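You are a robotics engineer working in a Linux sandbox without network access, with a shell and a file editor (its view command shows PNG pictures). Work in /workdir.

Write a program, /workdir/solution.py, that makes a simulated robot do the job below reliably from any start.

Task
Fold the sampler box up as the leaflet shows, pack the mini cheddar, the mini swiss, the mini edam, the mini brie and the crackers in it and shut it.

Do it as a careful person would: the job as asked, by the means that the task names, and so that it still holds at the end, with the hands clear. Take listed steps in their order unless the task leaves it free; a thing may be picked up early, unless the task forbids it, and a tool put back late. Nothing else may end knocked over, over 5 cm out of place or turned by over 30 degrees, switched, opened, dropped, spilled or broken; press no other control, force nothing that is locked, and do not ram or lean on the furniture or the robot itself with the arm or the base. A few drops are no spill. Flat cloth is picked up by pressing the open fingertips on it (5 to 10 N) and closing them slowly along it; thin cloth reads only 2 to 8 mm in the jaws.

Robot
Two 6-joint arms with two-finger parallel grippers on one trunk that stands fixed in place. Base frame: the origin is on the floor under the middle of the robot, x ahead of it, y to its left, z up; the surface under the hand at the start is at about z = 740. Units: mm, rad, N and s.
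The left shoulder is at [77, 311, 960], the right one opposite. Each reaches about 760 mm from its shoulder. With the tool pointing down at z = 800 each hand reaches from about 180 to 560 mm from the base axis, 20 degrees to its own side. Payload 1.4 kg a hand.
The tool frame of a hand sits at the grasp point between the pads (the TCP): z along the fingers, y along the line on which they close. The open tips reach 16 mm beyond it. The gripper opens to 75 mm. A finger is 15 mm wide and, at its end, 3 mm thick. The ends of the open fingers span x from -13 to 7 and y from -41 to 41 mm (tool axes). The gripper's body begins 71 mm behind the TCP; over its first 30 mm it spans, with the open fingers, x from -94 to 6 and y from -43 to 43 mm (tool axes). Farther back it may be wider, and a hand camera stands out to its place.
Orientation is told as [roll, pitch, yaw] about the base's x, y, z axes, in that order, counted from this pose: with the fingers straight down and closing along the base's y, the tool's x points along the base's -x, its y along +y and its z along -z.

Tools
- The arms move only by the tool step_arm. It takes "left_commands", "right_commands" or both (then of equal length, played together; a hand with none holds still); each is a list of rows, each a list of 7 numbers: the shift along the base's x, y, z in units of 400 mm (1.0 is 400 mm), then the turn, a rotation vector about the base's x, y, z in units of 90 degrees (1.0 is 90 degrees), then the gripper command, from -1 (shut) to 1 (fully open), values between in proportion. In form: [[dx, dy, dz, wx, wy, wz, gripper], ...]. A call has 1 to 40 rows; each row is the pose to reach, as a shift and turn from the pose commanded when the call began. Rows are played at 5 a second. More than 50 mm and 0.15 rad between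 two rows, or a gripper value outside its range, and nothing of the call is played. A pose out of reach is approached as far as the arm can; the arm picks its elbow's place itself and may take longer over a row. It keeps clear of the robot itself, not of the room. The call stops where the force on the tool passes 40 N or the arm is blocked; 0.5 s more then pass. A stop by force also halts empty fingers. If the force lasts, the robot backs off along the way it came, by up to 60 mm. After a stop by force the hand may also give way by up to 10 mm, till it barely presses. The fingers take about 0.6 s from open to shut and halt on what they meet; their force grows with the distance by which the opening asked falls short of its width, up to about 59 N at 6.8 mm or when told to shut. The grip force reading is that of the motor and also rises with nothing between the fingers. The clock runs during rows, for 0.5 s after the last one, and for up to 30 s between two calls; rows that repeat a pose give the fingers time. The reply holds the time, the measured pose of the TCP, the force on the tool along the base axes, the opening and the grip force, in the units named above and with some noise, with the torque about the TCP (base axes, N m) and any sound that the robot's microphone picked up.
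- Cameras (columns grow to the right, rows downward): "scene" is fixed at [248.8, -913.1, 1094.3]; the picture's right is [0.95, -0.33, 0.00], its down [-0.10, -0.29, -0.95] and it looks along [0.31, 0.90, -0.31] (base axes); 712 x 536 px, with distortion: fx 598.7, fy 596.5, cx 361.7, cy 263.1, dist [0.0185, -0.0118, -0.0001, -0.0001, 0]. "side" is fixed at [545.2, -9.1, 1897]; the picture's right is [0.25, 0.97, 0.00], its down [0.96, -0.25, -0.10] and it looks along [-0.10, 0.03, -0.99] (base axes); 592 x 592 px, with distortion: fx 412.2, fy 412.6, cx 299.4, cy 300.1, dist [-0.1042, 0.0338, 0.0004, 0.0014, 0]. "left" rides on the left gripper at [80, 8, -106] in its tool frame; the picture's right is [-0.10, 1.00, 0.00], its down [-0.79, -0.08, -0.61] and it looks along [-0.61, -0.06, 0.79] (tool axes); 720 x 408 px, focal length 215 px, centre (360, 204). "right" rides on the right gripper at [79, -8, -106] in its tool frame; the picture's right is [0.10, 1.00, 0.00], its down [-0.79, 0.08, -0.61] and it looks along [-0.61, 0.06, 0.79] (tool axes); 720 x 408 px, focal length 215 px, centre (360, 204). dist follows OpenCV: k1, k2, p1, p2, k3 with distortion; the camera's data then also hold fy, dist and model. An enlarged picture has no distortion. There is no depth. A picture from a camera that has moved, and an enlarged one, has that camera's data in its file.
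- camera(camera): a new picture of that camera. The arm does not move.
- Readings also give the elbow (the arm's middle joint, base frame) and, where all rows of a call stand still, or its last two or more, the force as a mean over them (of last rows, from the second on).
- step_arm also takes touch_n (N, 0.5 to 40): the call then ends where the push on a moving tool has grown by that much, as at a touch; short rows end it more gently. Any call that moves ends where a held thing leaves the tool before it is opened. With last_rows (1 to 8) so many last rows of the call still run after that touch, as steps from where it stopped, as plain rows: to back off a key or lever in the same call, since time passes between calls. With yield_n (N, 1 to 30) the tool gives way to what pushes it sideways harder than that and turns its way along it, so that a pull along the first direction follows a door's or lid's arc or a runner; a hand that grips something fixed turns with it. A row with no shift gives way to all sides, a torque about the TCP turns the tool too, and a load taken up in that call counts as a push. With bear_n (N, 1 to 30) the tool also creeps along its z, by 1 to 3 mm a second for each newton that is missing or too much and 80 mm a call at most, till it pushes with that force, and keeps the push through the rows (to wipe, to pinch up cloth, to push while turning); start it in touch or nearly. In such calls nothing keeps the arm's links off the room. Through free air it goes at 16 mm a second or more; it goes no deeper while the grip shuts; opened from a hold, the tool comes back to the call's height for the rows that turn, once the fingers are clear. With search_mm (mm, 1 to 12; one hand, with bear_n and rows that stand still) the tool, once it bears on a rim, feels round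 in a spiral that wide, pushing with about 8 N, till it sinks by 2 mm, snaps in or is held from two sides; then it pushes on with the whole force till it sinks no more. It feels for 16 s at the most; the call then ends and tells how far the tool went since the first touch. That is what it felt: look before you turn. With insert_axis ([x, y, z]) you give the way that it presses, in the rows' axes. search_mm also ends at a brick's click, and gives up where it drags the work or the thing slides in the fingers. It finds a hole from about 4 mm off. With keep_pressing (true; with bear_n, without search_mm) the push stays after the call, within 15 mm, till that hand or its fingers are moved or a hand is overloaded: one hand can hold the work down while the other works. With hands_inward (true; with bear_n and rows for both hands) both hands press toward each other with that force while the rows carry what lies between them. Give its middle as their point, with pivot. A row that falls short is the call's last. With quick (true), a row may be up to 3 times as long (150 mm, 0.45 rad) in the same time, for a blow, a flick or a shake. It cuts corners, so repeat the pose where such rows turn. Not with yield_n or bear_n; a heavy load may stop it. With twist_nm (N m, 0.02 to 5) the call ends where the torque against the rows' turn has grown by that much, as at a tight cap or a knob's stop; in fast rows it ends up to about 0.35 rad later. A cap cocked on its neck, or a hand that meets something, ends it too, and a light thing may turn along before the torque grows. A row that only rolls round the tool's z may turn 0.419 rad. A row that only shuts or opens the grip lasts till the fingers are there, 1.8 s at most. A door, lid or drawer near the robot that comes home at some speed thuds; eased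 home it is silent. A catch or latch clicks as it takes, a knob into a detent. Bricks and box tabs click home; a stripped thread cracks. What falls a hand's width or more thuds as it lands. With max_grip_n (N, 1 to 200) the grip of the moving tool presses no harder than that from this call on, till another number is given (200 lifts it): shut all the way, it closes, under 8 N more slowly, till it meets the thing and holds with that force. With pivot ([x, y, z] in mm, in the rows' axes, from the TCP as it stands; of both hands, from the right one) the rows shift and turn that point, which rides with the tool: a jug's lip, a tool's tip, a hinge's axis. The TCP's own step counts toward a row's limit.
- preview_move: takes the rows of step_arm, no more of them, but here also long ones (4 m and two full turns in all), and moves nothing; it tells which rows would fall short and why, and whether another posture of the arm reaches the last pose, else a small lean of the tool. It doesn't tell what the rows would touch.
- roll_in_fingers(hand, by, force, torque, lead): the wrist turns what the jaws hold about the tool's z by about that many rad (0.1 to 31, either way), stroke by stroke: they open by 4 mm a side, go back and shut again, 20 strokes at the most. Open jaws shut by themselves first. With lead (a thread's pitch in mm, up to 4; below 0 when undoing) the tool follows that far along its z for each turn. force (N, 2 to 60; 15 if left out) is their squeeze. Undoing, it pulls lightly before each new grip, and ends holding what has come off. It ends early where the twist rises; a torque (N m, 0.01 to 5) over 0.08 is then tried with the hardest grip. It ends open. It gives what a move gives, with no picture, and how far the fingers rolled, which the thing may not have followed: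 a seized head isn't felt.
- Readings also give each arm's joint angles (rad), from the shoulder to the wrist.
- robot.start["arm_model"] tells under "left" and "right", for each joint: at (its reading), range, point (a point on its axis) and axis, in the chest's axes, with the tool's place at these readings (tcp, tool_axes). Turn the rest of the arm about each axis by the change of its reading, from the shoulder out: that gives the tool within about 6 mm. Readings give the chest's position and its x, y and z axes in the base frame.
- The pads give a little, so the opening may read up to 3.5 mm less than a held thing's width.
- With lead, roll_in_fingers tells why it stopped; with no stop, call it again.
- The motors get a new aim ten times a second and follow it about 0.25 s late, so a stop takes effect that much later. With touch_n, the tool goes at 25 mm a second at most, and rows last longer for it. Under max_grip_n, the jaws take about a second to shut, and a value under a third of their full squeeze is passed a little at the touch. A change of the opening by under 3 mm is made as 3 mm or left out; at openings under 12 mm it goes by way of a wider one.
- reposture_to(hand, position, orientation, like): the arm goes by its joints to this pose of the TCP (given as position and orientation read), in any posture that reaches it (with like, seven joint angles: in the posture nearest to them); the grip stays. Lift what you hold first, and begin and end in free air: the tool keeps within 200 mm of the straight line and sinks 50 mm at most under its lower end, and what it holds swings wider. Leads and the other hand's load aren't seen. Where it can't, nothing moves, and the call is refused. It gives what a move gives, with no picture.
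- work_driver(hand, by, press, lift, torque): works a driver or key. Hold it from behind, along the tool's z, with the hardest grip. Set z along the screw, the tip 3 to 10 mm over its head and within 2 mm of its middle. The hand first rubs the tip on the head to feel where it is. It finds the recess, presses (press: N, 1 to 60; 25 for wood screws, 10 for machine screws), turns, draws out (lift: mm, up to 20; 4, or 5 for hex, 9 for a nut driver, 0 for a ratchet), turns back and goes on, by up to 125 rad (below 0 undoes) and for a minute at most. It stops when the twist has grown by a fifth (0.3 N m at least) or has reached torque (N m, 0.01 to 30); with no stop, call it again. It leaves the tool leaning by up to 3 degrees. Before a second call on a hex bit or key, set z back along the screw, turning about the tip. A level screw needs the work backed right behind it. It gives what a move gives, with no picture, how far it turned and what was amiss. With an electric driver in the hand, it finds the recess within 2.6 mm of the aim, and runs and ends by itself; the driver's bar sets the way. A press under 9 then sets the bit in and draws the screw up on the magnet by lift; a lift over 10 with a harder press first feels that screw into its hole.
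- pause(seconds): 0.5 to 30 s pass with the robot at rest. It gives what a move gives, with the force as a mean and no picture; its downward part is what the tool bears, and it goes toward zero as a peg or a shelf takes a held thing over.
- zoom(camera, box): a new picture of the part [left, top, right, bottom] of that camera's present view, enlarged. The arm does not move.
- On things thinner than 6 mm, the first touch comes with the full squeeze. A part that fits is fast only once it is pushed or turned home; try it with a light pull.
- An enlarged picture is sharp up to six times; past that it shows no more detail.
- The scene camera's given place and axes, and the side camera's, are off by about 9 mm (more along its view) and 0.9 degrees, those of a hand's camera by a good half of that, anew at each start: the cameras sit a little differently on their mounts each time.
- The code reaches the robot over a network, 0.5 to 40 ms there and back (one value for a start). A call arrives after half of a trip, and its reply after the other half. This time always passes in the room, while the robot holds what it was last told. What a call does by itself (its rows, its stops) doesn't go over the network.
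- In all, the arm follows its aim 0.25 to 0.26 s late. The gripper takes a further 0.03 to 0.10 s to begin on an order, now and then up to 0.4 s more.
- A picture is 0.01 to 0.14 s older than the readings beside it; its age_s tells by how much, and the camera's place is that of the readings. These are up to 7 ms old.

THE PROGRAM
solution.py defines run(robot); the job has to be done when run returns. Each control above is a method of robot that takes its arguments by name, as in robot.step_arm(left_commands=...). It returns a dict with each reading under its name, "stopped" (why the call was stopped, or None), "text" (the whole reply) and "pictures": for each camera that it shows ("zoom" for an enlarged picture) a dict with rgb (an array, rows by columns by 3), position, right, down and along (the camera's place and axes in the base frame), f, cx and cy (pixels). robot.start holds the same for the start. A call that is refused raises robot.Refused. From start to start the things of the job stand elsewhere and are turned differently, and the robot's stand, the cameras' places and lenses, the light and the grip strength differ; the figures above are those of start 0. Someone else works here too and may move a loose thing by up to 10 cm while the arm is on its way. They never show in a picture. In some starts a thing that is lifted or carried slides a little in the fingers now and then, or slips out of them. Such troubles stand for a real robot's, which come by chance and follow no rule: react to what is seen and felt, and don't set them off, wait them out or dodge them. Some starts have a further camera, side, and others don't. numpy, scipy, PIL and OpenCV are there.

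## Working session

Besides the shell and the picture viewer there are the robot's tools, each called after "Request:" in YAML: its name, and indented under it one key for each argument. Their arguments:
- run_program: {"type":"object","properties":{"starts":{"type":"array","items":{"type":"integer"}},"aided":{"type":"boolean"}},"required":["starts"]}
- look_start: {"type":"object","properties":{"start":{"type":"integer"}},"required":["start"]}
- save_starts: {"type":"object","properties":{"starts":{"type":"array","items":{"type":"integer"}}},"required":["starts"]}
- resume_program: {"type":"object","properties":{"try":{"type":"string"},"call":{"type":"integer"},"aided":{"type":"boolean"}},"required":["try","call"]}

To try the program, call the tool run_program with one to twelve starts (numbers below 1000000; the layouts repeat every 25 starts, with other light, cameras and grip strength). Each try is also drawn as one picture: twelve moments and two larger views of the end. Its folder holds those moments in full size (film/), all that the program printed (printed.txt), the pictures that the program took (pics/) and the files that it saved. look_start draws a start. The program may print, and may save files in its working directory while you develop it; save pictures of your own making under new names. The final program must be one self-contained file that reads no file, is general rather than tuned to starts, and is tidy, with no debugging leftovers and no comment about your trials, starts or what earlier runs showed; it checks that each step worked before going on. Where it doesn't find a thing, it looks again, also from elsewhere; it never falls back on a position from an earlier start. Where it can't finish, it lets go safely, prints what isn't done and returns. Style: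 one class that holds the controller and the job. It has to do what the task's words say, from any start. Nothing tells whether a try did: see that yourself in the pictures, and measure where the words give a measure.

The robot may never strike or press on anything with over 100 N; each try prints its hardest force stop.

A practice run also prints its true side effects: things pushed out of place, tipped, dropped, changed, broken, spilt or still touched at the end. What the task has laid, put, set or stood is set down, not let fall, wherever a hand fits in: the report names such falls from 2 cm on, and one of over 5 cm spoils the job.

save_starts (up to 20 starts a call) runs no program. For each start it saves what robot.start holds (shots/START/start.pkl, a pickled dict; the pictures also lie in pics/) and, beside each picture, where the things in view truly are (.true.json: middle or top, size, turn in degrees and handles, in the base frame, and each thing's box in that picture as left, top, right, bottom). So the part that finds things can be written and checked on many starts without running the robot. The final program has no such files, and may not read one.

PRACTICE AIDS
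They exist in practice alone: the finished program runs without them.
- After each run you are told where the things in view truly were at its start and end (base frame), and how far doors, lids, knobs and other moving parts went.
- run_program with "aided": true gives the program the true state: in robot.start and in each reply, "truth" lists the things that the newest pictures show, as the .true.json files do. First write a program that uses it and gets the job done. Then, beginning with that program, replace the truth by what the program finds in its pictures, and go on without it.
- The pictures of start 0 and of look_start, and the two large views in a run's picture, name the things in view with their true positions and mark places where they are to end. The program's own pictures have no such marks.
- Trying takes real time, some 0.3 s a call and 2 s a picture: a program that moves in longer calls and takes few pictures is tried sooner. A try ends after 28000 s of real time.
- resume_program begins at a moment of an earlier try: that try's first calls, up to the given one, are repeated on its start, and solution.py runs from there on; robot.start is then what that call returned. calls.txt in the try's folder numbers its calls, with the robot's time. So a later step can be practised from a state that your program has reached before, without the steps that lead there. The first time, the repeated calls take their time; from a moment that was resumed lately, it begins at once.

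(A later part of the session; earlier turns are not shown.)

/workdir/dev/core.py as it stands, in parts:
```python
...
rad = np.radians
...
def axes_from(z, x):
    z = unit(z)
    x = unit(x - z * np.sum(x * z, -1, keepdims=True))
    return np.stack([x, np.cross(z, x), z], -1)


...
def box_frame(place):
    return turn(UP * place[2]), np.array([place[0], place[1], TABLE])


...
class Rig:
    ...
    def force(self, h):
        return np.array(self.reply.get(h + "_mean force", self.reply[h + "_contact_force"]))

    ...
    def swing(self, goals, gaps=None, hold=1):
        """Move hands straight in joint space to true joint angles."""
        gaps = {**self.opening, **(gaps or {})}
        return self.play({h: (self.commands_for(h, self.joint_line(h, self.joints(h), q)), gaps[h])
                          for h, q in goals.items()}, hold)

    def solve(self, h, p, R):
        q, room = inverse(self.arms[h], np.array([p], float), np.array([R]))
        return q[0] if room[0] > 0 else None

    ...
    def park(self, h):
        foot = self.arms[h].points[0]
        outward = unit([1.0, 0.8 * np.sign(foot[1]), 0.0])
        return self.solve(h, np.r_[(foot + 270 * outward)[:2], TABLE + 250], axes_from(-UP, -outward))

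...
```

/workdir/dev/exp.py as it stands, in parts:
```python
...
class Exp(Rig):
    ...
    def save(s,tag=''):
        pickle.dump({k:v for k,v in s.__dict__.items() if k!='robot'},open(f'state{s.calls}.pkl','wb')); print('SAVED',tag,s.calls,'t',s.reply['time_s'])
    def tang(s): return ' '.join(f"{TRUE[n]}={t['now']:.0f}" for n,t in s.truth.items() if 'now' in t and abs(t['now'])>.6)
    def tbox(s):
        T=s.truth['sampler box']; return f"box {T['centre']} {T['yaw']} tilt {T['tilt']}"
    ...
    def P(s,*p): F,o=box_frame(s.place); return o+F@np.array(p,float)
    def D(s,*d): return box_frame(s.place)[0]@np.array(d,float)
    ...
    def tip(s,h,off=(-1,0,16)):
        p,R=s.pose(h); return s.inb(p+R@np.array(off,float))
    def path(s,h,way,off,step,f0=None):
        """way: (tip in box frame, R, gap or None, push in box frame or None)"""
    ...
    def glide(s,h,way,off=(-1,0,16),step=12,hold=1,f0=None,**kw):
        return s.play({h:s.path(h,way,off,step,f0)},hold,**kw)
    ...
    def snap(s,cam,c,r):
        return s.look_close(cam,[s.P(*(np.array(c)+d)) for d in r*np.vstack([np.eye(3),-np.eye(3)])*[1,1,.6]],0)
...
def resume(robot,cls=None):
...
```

```bash
cd /workdir; cat dev/exp.py; cat solution.py
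```

```text
from core import *
import pickle,os,time
np.set_printoptions(precision=1,suppress=True,linewidth=200)
TRUE={'front wall':'front','wall top':'top','inner wall':'inner','back wall':'back','lid':'lid','lid flap':'flap',
 'right side':'side+','left side':'side-','right front ear':'fear+','left front ear':'fear-','right back ear':'bear+','left back ear':'bear-','right lid wing':'wing+','left lid wing':'wing-'}
class Exp(Rig):
    def __init__(s,robot,state=None):
        s.truth={}; s.calls=0
        if state:
            s.__dict__.update(pickle.load(open(state,'rb'))); s.robot=robot
            st=robot.start; robot.start=s.start0
            if 'left_position' in st: s.reply=st
        else:
            super().__init__(robot); s.start0=robot.start
        s.note(robot.start if not state else st)
    def note(s,r):
        for t in r.get('truth') or []: s.truth[t['name'].replace('sampler box ','')]=t
    def call(s,name,**a):
        r=super().call(name,**a); s.note(r); s.calls+=1; return r
    def save(s,tag=''):
        pickle.dump({k:v for k,v in s.__dict__.items() if k!='robot'},open(f'state{s.calls}.pkl','wb')); print('SAVED',tag,s.calls,'t',s.reply['time_s'])
    def tang(s): return ' '.join(f"{TRUE[n]}={t['now']:.0f}" for n,t in s.truth.items() if 'now' in t and abs(t['now'])>.6)
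    def tbox(s):
        T=s.truth['sampler box']; return f"box {T['centre']} {T['yaw']} tilt {T['tilt']}"
    def use_truth(s):
        T=s.truth['sampler box']; s.place=np.array([*T['centre'][:2],rad(T['yaw'])])
    def P(s,*p): F,o=box_frame(s.place); return o+F@np.array(p,float)
    def D(s,*d): return box_frame(s.place)[0]@np.array(d,float)
    def inb(s,p): F,o=box_frame(s.place); return F.T@(p-o)
    def orient(s,h,tip,z,x,both=True):
        R=axes_from(s.D(*z),s.D(*x)); opts=np.array([R,R@np.diag([-1.,-1,1])][:1+both])
        q,room=inverse(s.arms[h],s.P(*tip)-16*opts[:,:,2],opts); k=room.argmax()
        print('orient',h,k,'room',np.degrees(room),np.degrees(q[k])); return opts[k],1-2*k
    def tip(s,h,off=(-1,0,16)):
        p,R=s.pose(h); return s.inb(p+R@np.array(off,float))
    def path(s,h,way,off,step,f0=None):
        """way: (tip in box frame, R, gap or None, push in box frame or None)"""
        p,R=s.pose(h); g=s.opening[h]; f=np.zeros(3) if f0 is None else s.D(*f0); out=[]
        o=lambda g_: np.array(off(g_) if callable(off) else off,float)
        t=p+R@o(g)
        for w in way:
            w=list(w)+[None]*(4-len(w)); t1=s.P(*w[0]); R1=R if w[1] is None else w[1]; g1=g if w[2] is None else w[2]; f1=np.zeros(3) if w[3] is None else s.D(*w[3])
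            dv=turn_of(R1@R.T); n=int(max(1,np.ceil(np.linalg.norm(t1-t)/step),np.ceil(np.linalg.norm(dv)/.1)))
            for k in np.arange(1,n+1)/n:
                Rk=turn(dv*k)@R; gk=g+(g1-g)*k; out.append((t+(t1-t)*k-Rk@o(gk),Rk,gk,f+(f1-f)*k))
            t,R,g,f=t1,R1,g1,f1
        P,R,G,F=map(np.array,zip(*out)); q,room=inverse(s.arms[h],P,R)
        if room.min()<0: print('UNREACHABLE',h,room.min(),np.degrees(q[room.argmin()]))
        return s.commands_for(h,q,F),G
    def glide(s,h,way,off=(-1,0,16),step=12,hold=1,f0=None,**kw):
        return s.play({h:s.path(h,way,off,step,f0)},hold,**kw)
    def over(s,h,tip,R,gap=None,off=(-1,0,16),z=110):
        t=s.tip(h)
        if t[2]<z-15: s.glide(h,[((t[0],t[1],z),)],step=25,hold=0)
        o=np.array(off(gap) if callable(off) else off,float)
        s.swing({h:s.solve(h,s.P(tip[0],tip[1],max(z,tip[2]))-R@o,R)},{h:s.opening[h] if gap is None else gap},hold=0)
        s.glide(h,[(tip,R)],off,step=20)
    def snap(s,cam,c,r):
        return s.look_close(cam,[s.P(*(np.array(c)+d)) for d in r*np.vstack([np.eye(3),-np.eye(3)])*[1,1,.6]],0)
    def rep(s,tag,h,off=(-1,0,16)):
        print(tag,'tip',s.tip(h,off(s.gap(h)) if callable(off) else off),'F',box_frame(s.place)[0].T@s.force(h),s.tang(),s.tbox())
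    def play(s,plans,hold=0,**o):
        args={}
        for h,(q,g) in plans.items():
            n=max(len(x[0]) for x in plans.values()); qq=q[np.minimum(np.linspace(0,n-1,min(n,12)).astype(int),len(q)-1)]
            (p0,R0),(p,R)=(forward(s.nominal[h],x)[:2] for x in (s.command[h],qq))
            args[h+'_commands']=np.c_[(p-p0)/400,turn_of(R@R0.T)/(np.pi/2),np.zeros(len(p))].tolist()
        t=s.call('preview_move',**args)['text']
        if 'short' in t: print('PREVIEW',t[:200]); s.save('short'); raise SystemExit
        return super().play(plans,hold,**o)
    def pin(s,h,p,x,z=(0,0,-1),gap=60,f=8):
        R,_=s.orient(h,p,z,x,both=False); s.over(h,(p[0],p[1],10),R,gap)
        s.glide(h,[((p[0],p[1],3),R,None,(0,0,-f))],step=4,hold=2)
def resume(robot,cls=None):
    import glob
    st=robot.start; S=os.getcwd().split('_')[-1]
    if 'arm_model' in st and st.get('time_s',1)<.01: return (cls or Exp)(robot)
    for f in sorted(glob.glob(f'/workdir/runs/*_{S}/state*.pkl'))[::-1]:
        r=pickle.load(open(f,'rb'))['reply']
        if -.1<st['time_s']-r['time_s']<1.5 and ('left_position' not in st or np.abs(np.r_[r['left_position'],r['right_position']]-np.r_[st['left_position'],st['right_position']]).max()<1.5):
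            return (cls or Exp)(robot,f)
    raise SystemExit('no state')
def _pin(s,h,pts,against,gap=60,f=8,tilts=(0,.25)):
    """best pin pose among points against other arm's joint path"""
    C=[]
    for p in pts:
        for roll in np.arange(0,360,20):
            for tl in tilts:
                for sg in ((1,-1) if tl else (1,)):
                    R=turn(UP*rad(roll))@DOWN@turn([0,sg*tl,0]); C.append((s.P(*p)-R@[-1,0,16],R,p))
    q,room=inverse(s.arms[h],np.array([c[0] for c in C]),np.array([c[1] for c in C])); b=arm_balls(s.arms[h],q)
    o=arm_balls(s.arms[OTHER[h]],np.array(against)); cl=apart((b[0][:,None],b[1]),o).min(1)
    sc=np.minimum(np.minimum(np.minimum(cl,60),chest_room(b)+30),room*200)+room; k=sc.argmax()
    print('pin',C[k][2],'clear %.0f'%cl[k],np.degrees(q[k])); _,R,p=C[k]
    s.over(h,(p[0],p[1],10),R,gap); s.glide(h,[((p[0],p[1],3),R,None,(0,0,-f))],step=4,hold=2)
Exp.pin2=_pin
def _sync(s,d=(-3.2,.9,.7)):
    s.snap('side',(0,0,0),200); T=s.truth['sampler box']; s.place=np.array([T['centre'][0]+d[0],T['centre'][1]+d[1],rad(T['yaw']+d[2])])
Exp.sync=_sync
import sys
sys.path.insert(0,'/workdir/dev')
from exp import *
def run(robot):
    c=resume(robot); c.sync()
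    h='left'; Y=-50
    t=c.tip('right'); c.glide('right',[((t[0],t[1],3),None,None,(0,0,-24))],step=6,f0=(0,0,-15),hold=2)
    last=[np.zeros(3)]
    def go(th,r=42,T=0,hold=1,say=False):
        a=rad(np.clip(100-th,-25,24)); R=axes_from(c.D(-np.sin(a),0,-np.cos(a)),c.D(0,-1,0)); sy=np.sign(R[:,1]@c.D(1,0,0)); off=lambda g:(-1,sy*g/2,15)
        t=rad(th); F=np.array([-T*np.sin(t),0,T*np.cos(t)])
        c.glide(h,[((96.5+r*np.cos(t)+1.5*np.sin(t),Y,1.5+r*np.sin(t)-1.5*np.cos(t)),R,40,F)],off,step=5,hold=hold,f0=last[0]); last[0]=F
        c.snap('scene',(100,Y,30),70); G=-box_frame(c.place)[0].T@c.force(h); u=c.truth['right side']['now']
        if say: print(th,c.tip(h,off(40)),G,'T %.1f'%(G@[-np.sin(rad(u)),0,np.cos(rad(u))]),c.tang(),c.tbox()[4:])
        return u
    c.glide(h,[((160,Y,30),),((150,Y,8),)],(-1,-37,16) if c.pose(h)[1][:,1]@c.D(1,0,0)<0 else (-1,37,16))
    th=20; go(th,say=True)
    for goal,dwell in ((90,0),(90,10),(120,0),(140,0)):
        for k in range(14):
            u=c.truth['right side']['now']
            if u>goal-2 or th>goal+25: break
            th+=min(15,goal-u+1); go(th,T=5)
        if dwell: c.call('pause',seconds=dwell)
        go(th,T=5,say=True)
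        go(th-12,T=2); th-=30; go(th); th-=22; go(th,say=True); c.call('pause',seconds=4); go(th,say=True); c.sync(); c.save()
```

View /workdir/start0/pics/000_scene.png

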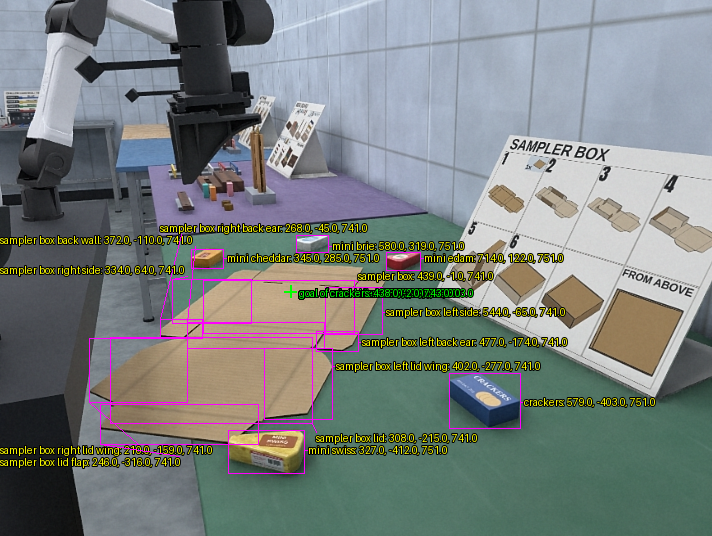

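```bash
cd /workdir; ls; ls runs/027_start11 runs/027_start11/pics | head -80; ls runs/003_start8 runs/003_start8/pics; cat runs/027_start11/printed.txt | tail -30
```

```text
dev
pics
runs
shots
solution.py
start0
runs/027_start11:
calls.txt
film
film.png
pics
printed.txt
solution.py
state134.pkl
state161.pkl
state193.pkl
state212.pkl

runs/027_start11/pics:
116_zoom.json
116_zoom.png
117_zoom.json
117_zoom.png
125_zoom.json
125_zoom.png
128_zoom.json
128_zoom.png
131_zoom.json
131_zoom.png
134_zoom.json
134_zoom.png
138_zoom.json
138_zoom.png
141_zoom.json
141_zoom.png
144_zoom.json
144_zoom.png
147_zoom.json
147_zoom.png
150_zoom.json
150_zoom.png
154_zoom.json
154_zoom.png
158_zoom.json
158_zoom.png
159_zoom.json
159_zoom.png
163_zoom.json
163_zoom.png
166_zoom.json
166_zoom.png
169_zoom.json
169_zoom.png
174_zoom.json
174_zoom.png
177_zoom.json
177_zoom.png
180_zoom.json
180_zoom.png
183_zoom.json
183_zoom.png
188_zoom.json
188_zoom.png
189_zoom.json
189_zoom.png
192_zoom.json
192_zoom.png
195_zoom.json
195_zoom.png
198_zoom.json
198_zoom.png
201_zoom.json
201_zoom.png
204_zoom.json
204_zoom.png
208_zoom.json
208_zoom.png
211_zoom.json
211_zoom.png
214_zoom.json
214_zoom.png
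217_zoom.json
217_zoom.png
222_zoom.json
222_zoom.png
223_zoom.json
runs/003_start8:
calls.txt
film
film.png
pics
printed.txt
solution.py

runs/003_start8/pics:
000_left.json
000_left.png
000_right.json
000_right.png
000_scene.json
000_scene.png
000_side.json
000_side.png
001_zoom.json
001_zoom.png
002_zoom.json
002_zoom.png
003_zoom.json
003_zoom.png
004_zoom.json
004_zoom.png
005_zoom.json
005_zoom.png
006_zoom.json
006_zoom.png
007_zoom.json
007_zoom.png
20 [136.6 -52.9  12.4] [ 0.9 -1.9  1. ] T 0.4 side+=29 [410.0, 8.0, 741.0] -171.0 tilt 0
95 [ 90.1 -53.   41.8] [-5.1  3.6 -0.8] T 5.1 side+=99 [411.0, 8.0, 741.0] -171.0 tilt 0
43 [129.7 -52.   28. ] [ 0.2 -0.1 -1.7] T -1.2 side+=52 [411.0, 8.0, 741.0] -171.0 tilt 0
43 [128.3 -50.1  28.3] [-1.   2.4 -0.8] T 0.3 side+=52 [411.0, 8.0, 741.0] -171.0 tilt 0
SAVED  134 t 126.0
85.0 [ 93.5 -49.4  43.6] [-3.2  0.4  2.7] T 2.9 side+=94 [411.0, 8.0, 741.0] -171.0 tilt 0
33.0 [132.9 -51.2  22.4] [-0.   0.3  0.1] T 0.1 side+=53 [411.0, 8.0, 741.0] -171.0 tilt 0
33.0 [133.3 -50.4  20.9] [0.1 0.2 0.8] T 0.4 side+=53 [411.0, 8.0, 741.0] -171.0 tilt 0
SAVED  161 t 151.0
106.9 [ 77.6 -47.5  39.8] [-4.3  1.9 -1.6] T 4.6 side+=118 [411.0, 8.0, 741.0] -171.0 tilt 0
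54.900000000000006 [122.2 -51.4  34.5] [ 0.8 -1.3  0.7] T -0.4 side+=64 [411.0, 8.0, 741.0] -171.0 tilt 0
54.900000000000006 [122.4 -51.3  34.4] [-0.3  1.5  0.5] T 0.4 side+=64 [411.0, 8.0, 741.0] -171.0 tilt 0
SAVED  193 t 168.2
stopped: stopped in row 7 (left hand): the arm was blocked (hand on the other arm); the commanded pose is now the measured one
PREVIEW left hand would fall short: row 1, 2, 3, 4, 5, 6, 7, 8, 9, 10 (row 1: the arm would meet the other arm; short by 19.0 mm and 0.052 rad; no clear posture reaches the last pose from here; it does with t
SAVED short 212 t 177.6
```

```bash
cd /workdir; python3 dev/crop.py 4 1600 1.0 runs/003_start8/pics/00[1-8]_zoom.png; cat dev/crop.py; python3 - <<'E'
import json
t=json.load(open('/workdir/shots/11/pics/000_side.true.json')) if __import__('os').path.exists('/workdir/shots/11/pics/000_side.true.json') else None
print(json.dumps(t)[:5000])
E
```

```text
import sys,cv2,numpy as np
# crop.py cols width frac files...  -> dev/m.png (central crop, tight tiles)
cols,w,fr=int(sys.argv[1]),int(sys.argv[2]),float(sys.argv[3]); T=[]
for f in sys.argv[4:]:
    im=cv2.imread(f); H,W=im.shape[:2]; a=min(W,int(W*fr)); b=min(H,int(a*.75)); im=im[(H-b)//2:(H+b)//2,(W-a)//2:(W+a)//2]
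    im=cv2.resize(im,(w,int(w*b/a)),interpolation=cv2.INTER_AREA); t=np.zeros((int(w*.75),w,3),np.uint8); t[:im.shape[0]]=im[:t.shape[0]]
    cv2.putText(t,f.split('/')[-1][:-4],(3,12),0,.4,(0,255,255)); T.append(t)
while len(T)%cols: T.append(T[0]*0)
cv2.imwrite('/workdir/dev/m.png',np.vstack([np.hstack(T[i:i+cols]) for i in range(0,len(T),cols)]))
{"time_s": 0.0, "things": [{"name": "sampler box", "centre": [418.0, 6.0, 741.0], "size": [193.0, 203.0, 3.0], "yaw": -168.0, "tilt": 0, "foot_top_z": [740.0, 743.0], "box": [182, 305, 315, 431]}, {"name": "mini cheddar", "centre": [612.0, 175.0, 751.0], "size": [66.0, 40.0, 22.0], "yaw": -37.0, "tilt": 0, "foot_top_z": [740.0, 762.0], "box": [236, 240, 269, 264]}, {"name": "sampler box inside", "top": [418.0, 4.0, 743.0], "size": [166.0, 166.0], "yaw": -168.0}, {"name": "mini swiss", "centre": [495.0, -439.0, 751.0], "size": [75.0, 48.0, 22.0], "yaw": -144.0, "tilt": 0, "foot_top_z": [740.0, 762.0], "box": [434, 460, 459, 501]}, {"name": "mini edam", "centre": [639.0, 376.0, 751.0], "size": [75.0, 48.0, 22.0], "yaw": 49.0, "tilt": 0, "foot_top_z": [740.0, 762.0], "box": [185, 177, 205, 209]}, {"name": "mini brie", "centre": [384.0, 341.0, 751.0], "size": [75.0, 50.0, 22.0], "yaw": 163.0, "tilt": 0, "foot_top_z": [740.0, 762.0], "box": [105, 275, 131, 293]}, {"name": "crackers", "centre": [702.0, -331.0, 751.0], "size": [75.0, 42.0, 22.0], "yaw": 104.0, "tilt": 0, "foot_top_z": [740.0, 762.0], "box": [443, 349, 486, 386]}, {"name": "sampler box right front ear", "centre": [270.0, 104.0, 741.0], "handles": [[270.0, 127.0, 741.0]], "moves": "turns", "axis": [0.98, 0.21, 0.0], "pivot": [276.0, 75.0, 741.0], "now": -0.0, "shut_open": [90.0, 0.0], "box": [148, 371, 183, 404]}, {"name": "sampler box wall top", "centre": [384.0, 160.0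, 741.0], "moves": "turns", "axis": [0.98, 0.21, 0.0], "pivot": [385.0, 156.0, 741.0], "now": -0.0, "shut_open": [90.0, 0.0], "box": [159, 294, 209, 369]}, {"name": "sampler box front wall", "centre": [390.0, 131.0, 741.0], "moves": "turns", "axis": [0.98, 0.21, 0.0], "pivot": [396.0, 105.0, 741.0], "now": -0.0, "shut_open": [90.0, 0.0], "box": [160, 294, 231, 382]}, {"name": "sampler box inner wall", "centre": [378.0, 189.0, 741.0], "handles": [[374.0, 206.0, 741.0]], "moves": "turns", "axis": [0.98, 0.21, 0.0], "pivot": [383.0, 163.0, 741.0], "now": 0.0, "shut_open": [90.0, 0.0], "box": [139, 294, 207, 368]}, {"name": "sampler box right side", "centre": [298.0, -21.0, 741.0], "moves": "turns", "axis": [-0.21, 0.98, 0.0], "pivot": [324.0, -15.0, 741.0], "now": 0.0, "shut_open": [90.0, 0.0], "box": [169, 383, 268, 453]}, {"name": "sampler box left front ear", "centre": [511.0, 157.0, 741.0], "handles": [[496.0, 176.0, 741.0]], "moves": "turns", "axis": [0.98, 0.21, 0.0], "pivot": [518.0, 128.0, 741.0], "now": -0.0, "shut_open": [90.0, 0.0], "box": [209, 279, 244, 305]}, {"name": "sampler box left side", "centre": [538.0, 32.0, 741.0], "moves": "turns", "axis": [0.21, -0.98, 0.0], "pivot": [512.0, 26.0, 741.0], "now": 0.0, "shut_open": [90.0, 0.0], "box": [233, 286, 326, 348]}, {"name": "sampler box right lid wing", "centre": [362.0, -268.0, 741.0], "handles": [[349.0, -283.0, 741.0]], "moves": "turns", "axis": [-0.21, 0.98, 0.0], "pivot": [382.0, -260.0, 741.0], "now": 0.0, "shut_open": [90.0, 0.0], "box": [295, 442, 379, 503]}, {"name": "sampler box right back ear", "centre": [325.0, -145.0, 741.0], "handles": [[334.0, -167.0, 741.0]], "moves": "turns", "axis": [-0.98, -0.21, 0.0], "pivot": [318.0, -117.0, 741.0], "now": 0.0, "shut_open": [90.0, 0.0], "box": [255, 431,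 294, 462]}]}
```

View /workdir/dev/m.png

```text
read_image /workdir/dev/m.png failed: ret.returncode=1, ret.stderr=b'convert: the picture is 6400x2400 pixels; each side may be at most 4096\n'
```

```bash
cd /workdir; python3 dev/crop.py 4 420 1.0 runs/003_start8/pics/00[1-8]_zoom.png; python3 - <<'E'
import json
t=json.load(open('/workdir/shots/11/pics/000_side.true.json'))
for x in t['things'][15:]: print(x)
E
```

```text
{'name': 'sampler box right back ear', 'centre': [325.0, -145.0, 741.0], 'handles': [[334.0, -167.0, 741.0]], 'moves': 'turns', 'axis': [-0.98, -0.21, 0.0], 'pivot': [318.0, -117.0, 741.0], 'now': 0.0, 'shut_open': [90.0, 0.0], 'box': [255, 431, 294, 462]}
```

View /workdir/dev/m.png

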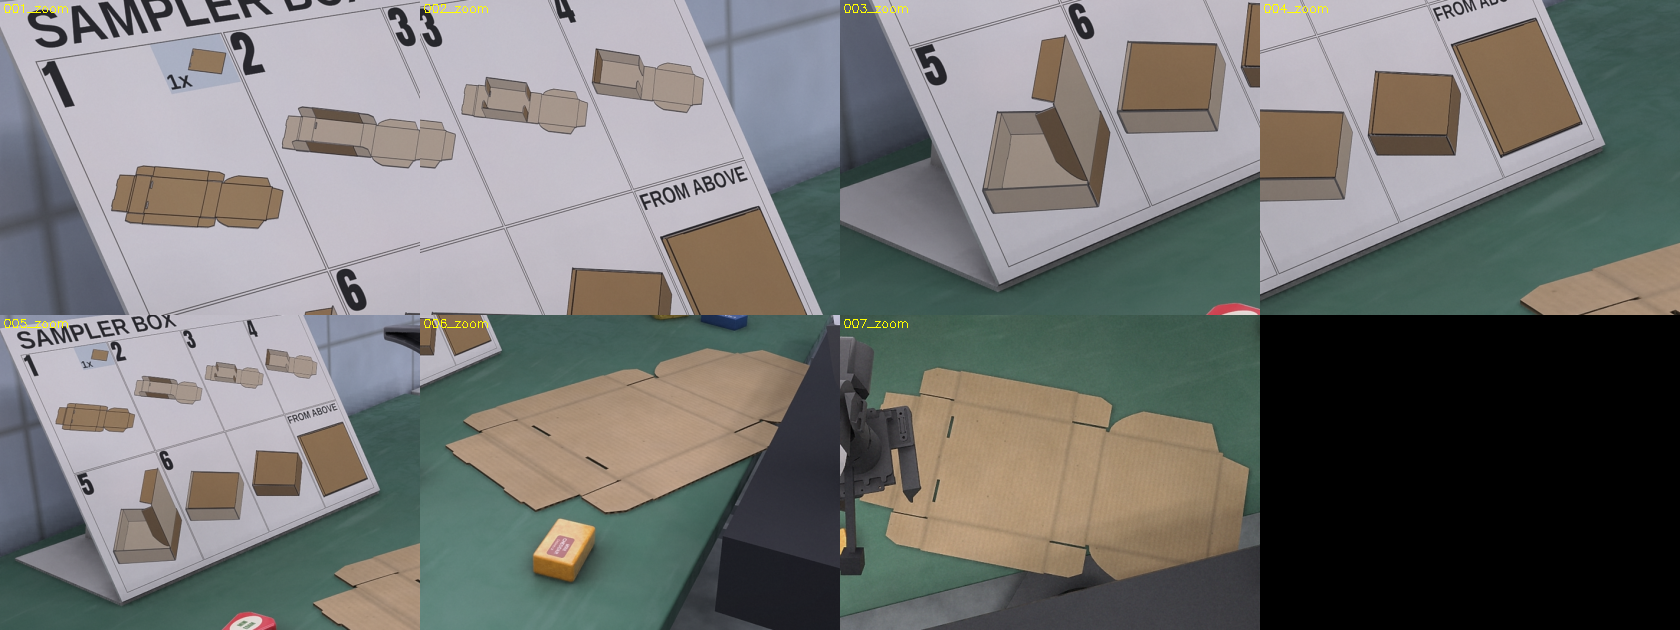

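```bash
cd /workdir
cat > solution.py <<'E'
import sys
sys.path.insert(0,'/workdir/dev')
from exp import *
def run(robot):
    c=resume(robot); c.sync()
    h='left'; Y=-50
    last=[np.zeros(3)]
    def go(th,r=42,T=0,hold=1,say=False,down=0):
        a=rad(np.clip(100-th,0,24)); R=axes_from(c.D(-np.sin(a),0,-np.cos(a)),c.D(0,-1,0)); sy=np.sign(R[:,1]@c.D(1,0,0)); off=lambda g:(-1,sy*g/2,15)
        t=rad(th); F=np.array([-T*np.sin(t),0,T*np.cos(t)-down])
        c.glide(h,[((96.5+r*np.cos(t)+1.5*np.sin(t),Y,1.5+r*np.sin(t)-1.5*np.cos(t)),R,40,F)],off,step=5,hold=hold,f0=last[0]); last[0]=F
        c.snap('scene',(100,Y,30),70); G=-box_frame(c.place)[0].T@c.force(h); u=c.truth['right side']['now']
        if say: print(th,c.tip(h,off(40)),G,'T %.1f'%(G@[-np.sin(rad(u)),0,np.cos(rad(u))]),c.tang(),c.tbox()[4:])
        return u
    for th in (70,90,105,112): go(th,T=4,say=True)
    t=c.tip('right'); c.glide('right',[((t[0],t[1],10),),((t[0]-20,t[1]+60,100),)],step=15,f0=(0,0,-24)); c.swing({'right':c.park('right')})
    for th in (120,135,150,160,170,178): go(th,T=4,say=True,down=1)
    for th in (160,140,120,100,80,60): go(th,say=True)
    c.save()
E
cat runs/023_start11/solution.py; cat runs/023_start11/printed.txt | tail -20
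```

```text
import sys
sys.path.insert(0,'/workdir/dev')
from exp import *
def run(robot):
    c=resume(robot)
    h='left'; Y=-50
    c.glide(h,[((150,-70,50),)],step=20)
    t=c.tip('right'); c.glide('right',[((t[0],t[1],3),None,None,(-4,0,-6)),((t[0]-30,t[1],3),None,None,(-6,0,-6))],step=6,f0=(0,0,-12),hold=2); c.rep('drag','right'); c.sync()
    t=c.tip('right'); c.glide('right',[((t[0],t[1],3),None,None,(0,0,-15))],step=6,f0=(0,0,-6),hold=2); c.rep('pin','right'); c.sync(); c.save()
    tilt,f=22,7
    for top in (20,35,50,70,90):
        a=rad(tilt)
        R,sg=c.orient(h,(150,Y,0),(-np.sin(a),0,-np.cos(a)),(0,1,0))
        sy=np.sign(R[:,1]@c.D(1,0,0)); off=lambda g:(-1,sy*g/2,16)
        if c.truth['right side']['now']>6: break
        c.over(h,(155,Y,8),R,40,off,z=40)
        c.glide(h,[((155,Y,1),R,None,None),((155,Y,1),R,None,(0,0,-.5))],off,step=4); c.rep('down',h,off)
        c.glide(h,[((150,Y,1),R,None,(-2,0,-.5)),((150,Y,1),R,None,(-f,0,-.5))],off,step=3,f0=(0,0,-.5)); c.snap(h,(150,Y,2),15); c.rep('push',h,off)
        way=[((96.5+53.3*np.cos(t),Y,1+53.3*np.sin(t)),R,None,(-f*np.cos(t),0,-f*np.sin(t)+1)) for t in rad(np.arange(5,top+1,5))]
        c.glide(h,way,off,step=20,f0=(-f,0,0)); c.snap(h,way[-1][0],15); c.rep('lift',h,off)
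        p=np.array(way[-1][0]); c.glide(h,[(p,R),(p+[15,0,5],R),(p+[25,0,15],R)],off,f0=way[-1][3],hold=4); c.sync(); print(c.tang())
    c.save()

orient left 1 room [-40.1  63.7] [ 61.6  39.1 110.7  24.3 110.2 -16.8]
down tip [156.3 -51.7   1.3] F [ 0.  -0.7  0.8]  box [462.0, 16.0, 741.0] -168.0 tilt 0
push tip [145.2 -52.2   2.2] F [ 4.3 -1.1  0.6]  box [463.0, 16.0, 741.0] -169.0 tilt 0
lift tip [117.8 -52.9  35.8] F [ 0.5 -0.8 -1.6]  box [463.0, 16.0, 741.0] -169.0 tilt 0
box [463.0, 16.0, 741.0] -169.0 tilt 0

orient left 1 room [-38.3  63.2] [ 61.3  38.6 111.8  23.2 110.  -18.2]
down tip [156.9 -53.8   1. ] F [ 1.2 -2.6  2.2]  box [463.0, 16.0, 741.0] -169.0 tilt 0
push tip [146.6 -52.7   2.2] F [ 5.  -0.5  0.5]  box [463.0, 17.0, 741.0] -169.0 tilt 0
lift tip [115.2 -53.3  40.2] F [ 1.3 -0.8 -1.6]  box [463.0, 17.0, 741.0] -169.0 tilt 0
box [463.0, 17.0, 741.0] -169.0 tilt 0

orient left 1 room [-38.2  62.9] [ 61.2  38.4 112.1  23.  110.  -18.3]
down tip [155.3 -49.7   1.4] F [ 0.4 -0.8  0.3]  box [463.0, 17.0, 741.0] -169.0 tilt 0
push tip [146.6 -53.2   2.1] F [ 5.4 -2.6  0. ]  box [463.0, 17.0, 741.0] -169.0 tilt 0
lift tip [110.  -57.7  36.2] F [ 2.  -3.2  0.8] side+=1 box [463.0, 17.0, 741.0] -169.0 tilt 0
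box [463.0, 17.0, 741.0] -169.0 tilt 0
side+=1
SAVED  124 t 129.4
```

Request:
resume_program:
  try: "027_start11"
  call: 193
  aided: true

```text
start 11: the program ran to its end; ended at 195 s after 53 calls; force stops 0; side effects: none; picture: runs/028_start11/film.png
truly, at the start (base frame, mm): sampler box middle [418.0, 6.0, 741.0], turned -168.0 degrees; mini cheddar middle [612.0, 175.0, 751.0], turned -37.0 degrees; sampler box inside top [418.0, 4.0, 743.0], turned -168.0 degrees; mini swiss middle [495.0, -439.0, 751.0], turned -144.0 degrees; mini edam middle [639.0, 376.0, 751.0], turned 49.0 degrees; mini brie middle [384.0, 341.0, 751.0], turned 163.0 degrees; crackers middle [702.0, -331.0, 751.0], turned 104.0 degrees; sampler box right front ear middle [270.0, 104.0, 741.0], turned to -0.0 degrees (shut 90.0, open 0.0); sampler box wall top middle [384.0, 160.0, 741.0], turned to -0.0 degrees (shut 90.0, open 0.0); sampler box front wall middle [390.0, 131.0, 741.0], turned to -0.0 degrees (shut 90.0, open 0.0); sampler box inner wall middle [378.0, 189.0, 741.0], turned to 0.0 degrees (shut 90.0, open 0.0); sampler box right side middle [298.0, -21.0, 741.0], turned to 0.0 degrees (shut 90.0, open 0.0); sampler box left front ear middle [511.0, 157.0, 741.0], turned to -0.0 degrees (shut 90.0, open 0.0); sampler box left side middle [538.0, 32.0, 741.0], turned to 0.0 degrees (shut 90.0, open 0.0); sampler box right lid wing middle [362.0, -268.0, 741.0], turned to 0.0 degrees (shut 90.0, open 0.0); sampler box right back ear middle [325.0, -145.0, 741.0], turned to 0.0 degrees (shut 90.0, open 0.0)
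truly, at the end (base frame, mm): sampler box middle [460.0, 5.0, 742.0], turned -179.0 degrees; mini cheddar middle [618.0, 181.0, 751.0], turned -34.0 degrees; sampler box inside top [460.0, 3.0, 743.0], turned -179.0 degrees; mini swiss middle [495.0, -439.0, 751.0], turned -144.0 degrees; mini edam middle [639.0, 376.0, 751.0], turned 49.0 degrees; mini brie middle [384.0, 341.0, 751.0], turned 163.0 degrees; crackers middle [702.0, -331.0, 751.0], turned 104.0 degrees; sampler box right side middle [348.0, 2.0, 763.0], turned to 54.5 degrees (shut 90.0, open 0.0); sampler box right front ear middle [345.0, 130.0, 763.0], turned to 0.0 degrees (shut 90.0, open 0.0); sampler box right back ear middle [351.0, -125.0, 763.0], turned to 0.0 degrees (shut 90.0, open 0.0); sampler box front wall middle [457.0, 133.0, 742.0], turned to -0.0 degrees (shut 90.0, open 0.0); sampler box wall top middle [456.0, 163.0, 741.0], turned to 0.0 degrees (shut 90.0, open 0.0); sampler box inner wall middle [456.0, 192.0, 742.0], turned to 0.0 degrees (shut 90.0, open 0.0); sampler box back wall middle [463.0, -124.0, 741.0], turned to 0.0 degrees (shut 90.0, open 0.0); sampler box left side middle [583.0, 7.0, 742.0], turned to 0.0 degrees (shut 90.0, open 0.0); sampler box left front ear middle [580.0, 135.0, 742.0], turned to 0.0 degrees (shut 90.0, open 0.0)
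truly, parts that move: sampler box right front ear turns from 90 (shut) to 0 (open) degrees: -0 at the start, -0 to -0 on the way, 0 at the end; sampler box wall top turns from 90 (shut) to 0 (open) degrees: -0 at the start, -0 to -0 on the way, 0 at the end; sampler box front wall turns from 90 (shut) to 0 (open) degrees: -0 at the start, -0 to -0 on the way, -0 at the end; sampler box inner wall turns from 90 (shut) to 0 (open) degrees: 0 at the start, 0 to 0 on the way, 0 at the end; sampler box right side turns from 90 (shut) to 0 (open) degrees: 0 at the start, 0 to 119.7 on the way, 54.5 at the end; sampler box left front ear turns from 90 (shut) to 0 (open) degrees: -0 at the start, -0 to -0 on the way, 0 at the end; sampler box left side turns from 90 (shut) to 0 (open) degrees: 0 at the start, 0 to 0 on the way, 0 at the end; sampler box right lid wing turns from 90 (shut) to 0 (open) degrees: 0 at the start, 0 to 0 on the way, 0 at the end
70 [108.3 -49.9  40.6] [-0.9  0.3  3.3] T 1.8 side+=74 [411.0, 8.0, 741.0] -171.0 tilt 0
90 [ 87.  -49.5  44.8] [-3.9  2.6 -1.7] T 4.2 side+=103 [411.0, 8.0, 741.0] -171.0 tilt 0
105 [ 79.  -49.3  42.1] [-3.6  3.2 -1.3] T 3.8 side+=114 [411.0, 8.0, 741.0] -171.0 tilt 0
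112 [ 78.1 -49.6  41.8] [-3.9  2.5 -2.8] T 4.8 side+=115 [411.0, 8.0, 741.0] -171.0 tilt 0
120 [ 65.9 -46.1  34.7] [-1.8  0.6 -1.9] T 0.9 side+=65 [460.0, 2.0, 741.0] -178.0 tilt 0
135 [ 66.1 -49.3  27.6] [-2.4  1.6 -2.8] T 0.0 side+=51 [470.0, 2.0, 741.0] 180.0 tilt 0
150 [ 60.3 -53.2  13.8] [-2.   1.8 -0.7] T 1.1 side+=50 [479.0, 1.0, 742.0] 178.0 tilt 0
160 [ 58.3 -52.8   7.5] [-2.2  2.6 -2.2] T 0.3 side+=50 [479.0, 1.0, 741.0] 178.0 tilt 0
170 [ 56.8 -52.6   5.8] [-1.5  0.9 -4.1] T -1.3 side+=53 [479.0, 1.0, 741.0] 178.0 tilt 0
178 [ 55.7 -51.6   3.7] [-1.9  2.7 -6.9] T -2.4 side+=56 [480.0, 1.0, 741.0] 178.0 tilt 0
160 [ 58.2 -51.1  14.7] [ 1.4 -1.8  2.1] T 0.0 side+=56 [479.0, 1.0, 742.0] 178.0 tilt 0
140 [ 66.2 -52.3  27.1] [ 2.7 -2.2  1.6] T -1.3 side+=56 [479.0, 1.0, 742.0] 178.0 tilt 0
120 [ 77.7 -52.5  34.7] [ 1.2 -2.   0.7] T -0.6 side+=56 [478.0, 1.0, 742.0] 178.0 tilt 0
100 [ 90.8 -50.6  39.4] [ 1.8 -2.4  2. ] T -0.3 side+=55 [471.0, 2.0, 742.0] 180.0 tilt 0
80 [107.7 -51.3  40.7] [ 1.3 -3.1  0.7] T -0.7 side+=54 [460.0, 5.0, 742.0] -179.0 tilt 0
60 [120.2 -51.3  34.4] [ 0.6 -1.7  0.3] T -0.3 side+=54 [460.0, 5.0, 742.0] -179.0 tilt 0
SAVED  246 t 195.4
```

```bash
cd /workdir; cat > solution.py <<'E'
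import sys
sys.path.insert(0,'/workdir/dev')
from exp import *
def run(robot):
    c=resume(robot); c.sync()
    h='left'; Y=-70
    last=[np.zeros(3)]
    def geo(th,r=42):
        a=rad(np.clip(100-th,10,24)); R=axes_from(c.D(-np.sin(a),0,-np.cos(a)),c.D(0,-1,0)); sy=np.sign(R[:,1]@c.D(1,0,0)); off=lambda g:(-1,sy*g/2,15)
        t=rad(th); return (96.5+r*np.cos(t)+1.5*np.sin(t),Y,1.5+r*np.sin(t)-1.5*np.cos(t)),R,off
    def go(th,r=42,T=0,hold=1,say=False,down=0):
        p,R,off=geo(th,r); t=rad(th); F=np.array([-T*np.sin(t),0,T*np.cos(t)-down])
        c.glide(h,[(p,R,24,F)],off,step=5,hold=hold,f0=last[0]); last[0]=F
        c.snap('scene',(100,Y,30),70); G=-box_frame(c.place)[0].T@c.force(h); u=c.truth['right side']['now']
        if say: print(th,c.tip(h,off(24)),G,'T %.1f'%(G@[-np.sin(rad(u)),0,np.cos(rad(u))]),c.tang(),c.tbox()[4:])
        return u
    ag=[c.solve(h,c.P(*p)-R@off(24),R) for p,R,off in map(geo,(60,90,130,170))]
    t=c.tip('right'); c.glide('right',[((t[0],t[1],10),)],step=15,f0=(0,0,-24))
    c.pin2('right',[(x,y,3) for x in (-70,-50) for y in (-40,-10,20)],ag,f=22)
    for th in (60,90,120,135,150,160,170,178): go(th,T=4,say=True,down=1)
    for th in (160,140,120,100,80,60): go(th,say=True)
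    c.save()
E
```

```text
(no output)
```

Request:
resume_program:
  try: "027_start11"
  call: 193
  aided: true

```text
start 11: the program crashed; ended at 171 s after 5 calls; force stops 0; side effects: none; picture: runs/029_start11/film.png
truly, at the start (base frame, mm): sampler box middle [418.0, 6.0, 741.0], turned -168.0 degrees; mini cheddar middle [612.0, 175.0, 751.0], turned -37.0 degrees; sampler box inside top [418.0, 4.0, 743.0], turned -168.0 degrees; mini swiss middle [495.0, -439.0, 751.0], turned -144.0 degrees; mini edam middle [639.0, 376.0, 751.0], turned 49.0 degrees; mini brie middle [384.0, 341.0, 751.0], turned 163.0 degrees; crackers middle [702.0, -331.0, 751.0], turned 104.0 degrees; sampler box right front ear middle [270.0, 104.0, 741.0], turned to -0.0 degrees (shut 90.0, open 0.0); sampler box wall top middle [384.0, 160.0, 741.0], turned to -0.0 degrees (shut 90.0, open 0.0); sampler box front wall middle [390.0, 131.0, 741.0], turned to -0.0 degrees (shut 90.0, open 0.0); sampler box inner wall middle [378.0, 189.0, 741.0], turned to 0.0 degrees (shut 90.0, open 0.0); sampler box right side middle [298.0, -21.0, 741.0], turned to 0.0 degrees (shut 90.0, open 0.0); sampler box left front ear middle [511.0, 157.0, 741.0], turned to -0.0 degrees (shut 90.0, open 0.0); sampler box left side middle [538.0, 32.0, 741.0], turned to 0.0 degrees (shut 90.0, open 0.0); sampler box right lid wing middle [362.0, -268.0, 741.0], turned to 0.0 degrees (shut 90.0, open 0.0); sampler box right back ear middle [325.0, -145.0, 741.0], turned to 0.0 degrees (shut 90.0, open 0.0)
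truly, at the end (base frame, mm): sampler box middle [410.0, 8.0, 742.0], turned -171.0 degrees; mini cheddar middle [612.0, 175.0, 751.0], turned -37.0 degrees; sampler box inside top [410.0, 6.0, 743.0], turned -171.0 degrees; mini swiss middle [495.0, -439.0, 751.0], turned -144.0 degrees; mini edam middle [639.0, 376.0, 751.0], turned 49.0 degrees; mini brie middle [384.0, 341.0, 751.0], turned 163.0 degrees; crackers middle [702.0, -331.0, 751.0], turned 104.0 degrees; sampler box right side middle [303.0, -9.0, 766.0], turned to 64.3 degrees (shut 90.0, open 0.0); sampler box right front ear middle [284.0, 117.0, 765.0], turned to 0.0 degrees (shut 90.0, open 0.0); sampler box front wall middle [390.0, 134.0, 742.0], turned to 0.0 degrees (shut 90.0, open 0.0); sampler box back wall middle [430.0, -119.0, 741.0], turned to -0.0 degrees (shut 90.0, open 0.0); sampler box wall top middle [386.0, 164.0, 742.0], turned to 0.0 degrees (shut 90.0, open 0.0); sampler box left side middle [532.0, 27.0, 742.0], turned to 0.0 degrees (shut 90.0, open 0.0); sampler box left back ear middle [551.0, -99.0, 742.0], turned to 0.0 degrees (shut 90.0, open 0.0); sampler box right back ear middle [323.0, -135.0, 765.0], turned to 0.0 degrees (shut 90.0, open 0.0); sampler box inner wall middle [381.0, 193.0, 742.0], turned to 0.0 degrees (shut 90.0, open 0.0)
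truly, parts that move: sampler box right front ear turns from 90 (shut) to 0 (open) degrees: -0 at the start, -0 to -0 on the way, 0 at the end; sampler box wall top turns from 90 (shut) to 0 (open) degrees: -0 at the start, -0 to -0 on the way, 0 at the end; sampler box front wall turns from 90 (shut) to 0 (open) degrees: -0 at the start, -0 to -0 on the way, 0 at the end; sampler box inner wall turns from 90 (shut) to 0 (open) degrees: 0 at the start, 0 to 0 on the way, 0 at the end; sampler box right side turns from 90 (shut) to 0 (open) degrees: 0 at the start, 0 to 64.3 on the way, 64.3 at the end; sampler box left front ear turns from 90 (shut) to 0 (open) degrees: -0 at the start, -0 to -0 on the way, -0 at the end; sampler box left side turns from 90 (shut) to 0 (open) degrees: 0 at the start, 0 to 0 on the way, 0 at the end; sampler box right lid wing turns from 90 (shut) to 0 (open) degrees: 0 at the start, 0 to 0 on the way, 0 at the end
pin (-70, 20, 3) clear 55 [25.5 76.4 36.9 68.3 75.4 85.4]
Traceback (most recent call last):
  File "solution.py", line 19, in run
    c.pin2('right',[(x,y,3) for x in (-70,-50) for y in (-40,-10,20)],ag,f=22)
    ~~~~~~^^^^^^^^^^^^^^^^^^^^^^^^^^^^^^^^^^^^^^^^^^^^^^^^^^^^^^^^^^^^^^^^^^^^
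  File "/workdir/dev/exp.py", line 95, in _pin
    s.over(h,(p[0],p[1],10),R,gap); s.glide(h,[((p[0],p[1],3),R,None,(0,0,-f))],step=4,hold=2)
    ~~~~~~^^^^^^^^^^^^^^^^^^^^^^^^
  File "/workdir/dev/exp.py", line 56, in over
    s.swing({h:s.solve(h,s.P(tip[0],tip[1],max(z,tip[2]))-R@o,R)},{h:s.opening[h] if gap is None else gap},hold=0)
    ~~~~~~~^^^^^^^^^^^^^^^^^^^^^^^^^^^^^^^^^^^^^^^^^^^^^^^^^^^^^^^^^^^^^^^^^^^^^^^^^^^^^^^^^^^^^^^^^^^^^^^^^^^^^^^
  File "/workdir/dev/core.py", line 443, in swing
    return self.play({h: (self.commands_for(h, self.joint_line(h, self.joints(h), q)), gaps[h])
                                               ~~~~~~~~~~~~~~~^^^^^^^^^^^^^^^^^^^^^^
  File "/workdir/dev/core.py", line 435, in joint_line
    p, R = forward(self.arms[h], np.linspace(start, goal, 9))[:2]
                                 ~~~~~~~~~~~^^^^^^^^^^^^^^^^
TypeError: unsupported operand type(s) for -: 'NoneType' and 'float'
```

```bash
cd /workdir; sed -i 's/s.over(h,(p\[0\],p\[1\],10),R,gap); s.glide(h,\[((p\[0\],p\[1\],3),R,None,(0,0,-f))\],step=4,hold=2)/s.over(h,(p[0],p[1],10),R,gap,z=40); s.glide(h,[((p[0],p[1],3),R,None,(0,0,-f))],step=4,hold=2)/' dev/exp.py; grep -n "z=40" dev/exp.py
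```

```text
95:    s.over(h,(p[0],p[1],10),R,gap,z=40); s.glide(h,[((p[0],p[1],3),R,None,(0,0,-f))],step=4,hold=2)
```

Request:
resume_program:
  try: "027_start11"
  call: 193
  aided: true

```text
start 11: the program ran to its end; ended at 196 s after 53 calls; force stops 0; side effects: sampler is still touched; sampler left side is still touched; picture: runs/030_start11/film.png
truly, at the start (base frame, mm): sampler box middle [418.0, 6.0, 741.0], turned -168.0 degrees; mini cheddar middle [612.0, 175.0, 751.0], turned -37.0 degrees; sampler box inside top [418.0, 4.0, 743.0], turned -168.0 degrees; mini swiss middle [495.0, -439.0, 751.0], turned -144.0 degrees; mini edam middle [639.0, 376.0, 751.0], turned 49.0 degrees; mini brie middle [384.0, 341.0, 751.0], turned 163.0 degrees; crackers middle [702.0, -331.0, 751.0], turned 104.0 degrees; sampler box right front ear middle [270.0, 104.0, 741.0], turned to -0.0 degrees (shut 90.0, open 0.0); sampler box wall top middle [384.0, 160.0, 741.0], turned to -0.0 degrees (shut 90.0, open 0.0); sampler box front wall middle [390.0, 131.0, 741.0], turned to -0.0 degrees (shut 90.0, open 0.0); sampler box inner wall middle [378.0, 189.0, 741.0], turned to 0.0 degrees (shut 90.0, open 0.0); sampler box right side middle [298.0, -21.0, 741.0], turned to 0.0 degrees (shut 90.0, open 0.0); sampler box left front ear middle [511.0, 157.0, 741.0], turned to -0.0 degrees (shut 90.0, open 0.0); sampler box left side middle [538.0, 32.0, 741.0], turned to 0.0 degrees (shut 90.0, open 0.0); sampler box right lid wing middle [362.0, -268.0, 741.0], turned to 0.0 degrees (shut 90.0, open 0.0); sampler box right back ear middle [325.0, -145.0, 741.0], turned to 0.0 degrees (shut 90.0, open 0.0)
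truly, at the end (base frame, mm): sampler box middle [411.0, 9.0, 741.0], turned -171.0 degrees; mini cheddar middle [612.0, 175.0, 751.0], turned -37.0 degrees; sampler box inside top [411.0, 7.0, 743.0], turned -171.0 degrees; mini swiss middle [495.0, -439.0, 751.0], turned -144.0 degrees; mini edam middle [639.0, 376.0, 751.0], turned 49.0 degrees; mini brie middle [384.0, 341.0, 751.0], turned 163.0 degrees; crackers middle [702.0, -331.0, 751.0], turned 104.0 degrees; sampler box right front ear middle [281.0, 115.0, 766.0], turned to -24.0 degrees (shut 90.0, open 0.0); sampler box left side middle [533.0, 28.0, 741.0], turned to 0.0 degrees (shut 90.0, open 0.0); sampler box right side middle [312.0, -7.0, 768.0], turned to 80.7 degrees (shut 90.0, open 0.0); sampler box left back ear middle [552.0, -98.0, 742.0], turned to 0.0 degrees (shut 90.0, open 0.0); sampler box back wall middle [431.0, -118.0, 741.0], turned to 0.0 degrees (shut 90.0, open 0.0); sampler box front wall middle [391.0, 135.0, 742.0], turned to 0.0 degrees (shut 90.0, open 0.0); sampler box wall top middle [387.0, 165.0, 742.0], turned to -0.0 degrees (shut 90.0, open 0.0); sampler box left front ear middle [513.0, 154.0, 742.0], turned to 0.0 degrees (shut 90.0, open 0.0); sampler box inner wall middle [382.0, 194.0, 742.0], turned to -0.0 degrees (shut 90.0, open 0.0)
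truly, parts that move: sampler box right front ear turns from 90 (shut) to 0 (open) degrees: -0 at the start, -52.9 to -0 on the way, -24 at the end; sampler box wall top turns from 90 (shut) to 0 (open) degrees: -0 at the start, -0 to -0 on the way, -0 at the end; sampler box front wall turns from 90 (shut) to 0 (open) degrees: -0 at the start, -0 to -0 on the way, 0 at the end; sampler box inner wall turns from 90 (shut) to 0 (open) degrees: 0 at the start, 0 to 0 on the way, -0 at the end; sampler box right side turns from 90 (shut) to 0 (open) degrees: 0 at the start, 0 to 153.2 on the way, 80.7 at the end; sampler box left front ear turns from 90 (shut) to 0 (open) degrees: -0 at the start, -0 to -0 on the way, 0 at the end; sampler box left side turns from 90 (shut) to 0 (open) degrees: 0 at the start, 0 to 0.4 on the way, 0 at the end; sampler box right lid wing turns from 90 (shut) to 0 (open) degrees: 0 at the start, 0 to 0 on the way, 0 at the end
pin (-70, 20, 3) clear 55 [25.5 76.4 36.9 68.3 75.4 85.4]
60 [111.5 -62.1  39.1] [-0.9 -2.3  0.3] T 0.9 side+=69 [411.0, 8.0, 742.0] -171.0 tilt 0
90 [ 89.2 -62.6  42.5] [-2.2  1.2 -0.2] T 2.2 side+=100 [411.0, 8.0, 742.0] -171.0 tilt 0
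120 [ 76.3 -63.   36.5] [-4.4  1.3 -2.5] T 5.0 side+=120 [411.0, 8.0, 741.0] -171.0 tilt 0
135 [ 69.  -63.1  30.9] [-4.3  0.5 -4.4] T 6.1 side+=134 [411.0, 8.0, 741.0] -171.0 tilt 0
150 [ 66.5 -63.4  28.5] [-6.1  0.9 -9.7] T 11.3 fear+=-8 side+=139 [411.0, 8.0, 741.0] -171.0 tilt 0
160 [ 64.6 -63.3  25.9] [ -6.4   1.  -14.5] T 15.5 fear+=-19 side+=144 [411.0, 8.0, 741.0] -171.0 tilt 0
170 [ 63.1 -63.   23.6] [ -5.1  -0.4 -16.6] T 16.8 fear+=-28 side+=147 [411.0, 8.0, 741.0] -171.0 tilt 0
178 [ 62.  -62.8  22. ] [ -5.4  -0.8 -16.9] T 17.4 fear+=-41 side+=151 [411.0, 8.0, 741.0] -171.0 tilt 0
160 [ 60.8 -62.9  20.6] [-2.2 -2.5 -8.2] T 8.3 fear+=-53 side+=153 [411.0, 9.0, 741.0] -171.0 tilt 0
140 [ 67.1 -63.2  30. ] [ 0.1 -3.5 -1.6] T 1.1 fear+=-24 side+=136 [411.0, 9.0, 741.0] -171.0 tilt 0
120 [ 78.6 -67.6  37.2] [ 0.9 -3.3  0.9] T -1.2 fear+=-24 side+=116 [411.0, 9.0, 741.0] -171.0 tilt 0
100 [ 93.5 -71.1  40.9] [ 1.4 -1.9  2. ] T -1.5 fear+=-24 side+=94 [411.0, 9.0, 742.0] -171.0 tilt 0
80 [107.8 -70.4  41.6] [ 1.3 -1.8 -0.1] T -1.3 fear+=-24 side+=88 [411.0, 9.0, 742.0] -171.0 tilt 0
60 [119.9 -71.6  36. ] [-0.1 -1.7  0.3] T 0.1 fear+=-24 side+=81 [411.0, 9.0, 741.0] -171.0 tilt 0
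SAVED  246 t 195.6
```

```bash
cd /workdir; ls runs/030_start11/pics | grep png | tr '\n' ' '; f=($(ls runs/030_start11/pics/*zoom.png)); python3 dev/crop.py 3 480 1.0 ${f[3]} ${f[5]} ${f[8]} ${f[9]} ${f[11]} ${f[14]}
```

```text
218_zoom.png 219_zoom.png 232_zoom.png 236_zoom.png 239_zoom.png 242_zoom.png 245_zoom.png 248_zoom.png 251_zoom.png 254_zoom.png 258_zoom.png 261_zoom.png 264_zoom.png 267_zoom.png 270_zoom.png 273_zoom.png 
```

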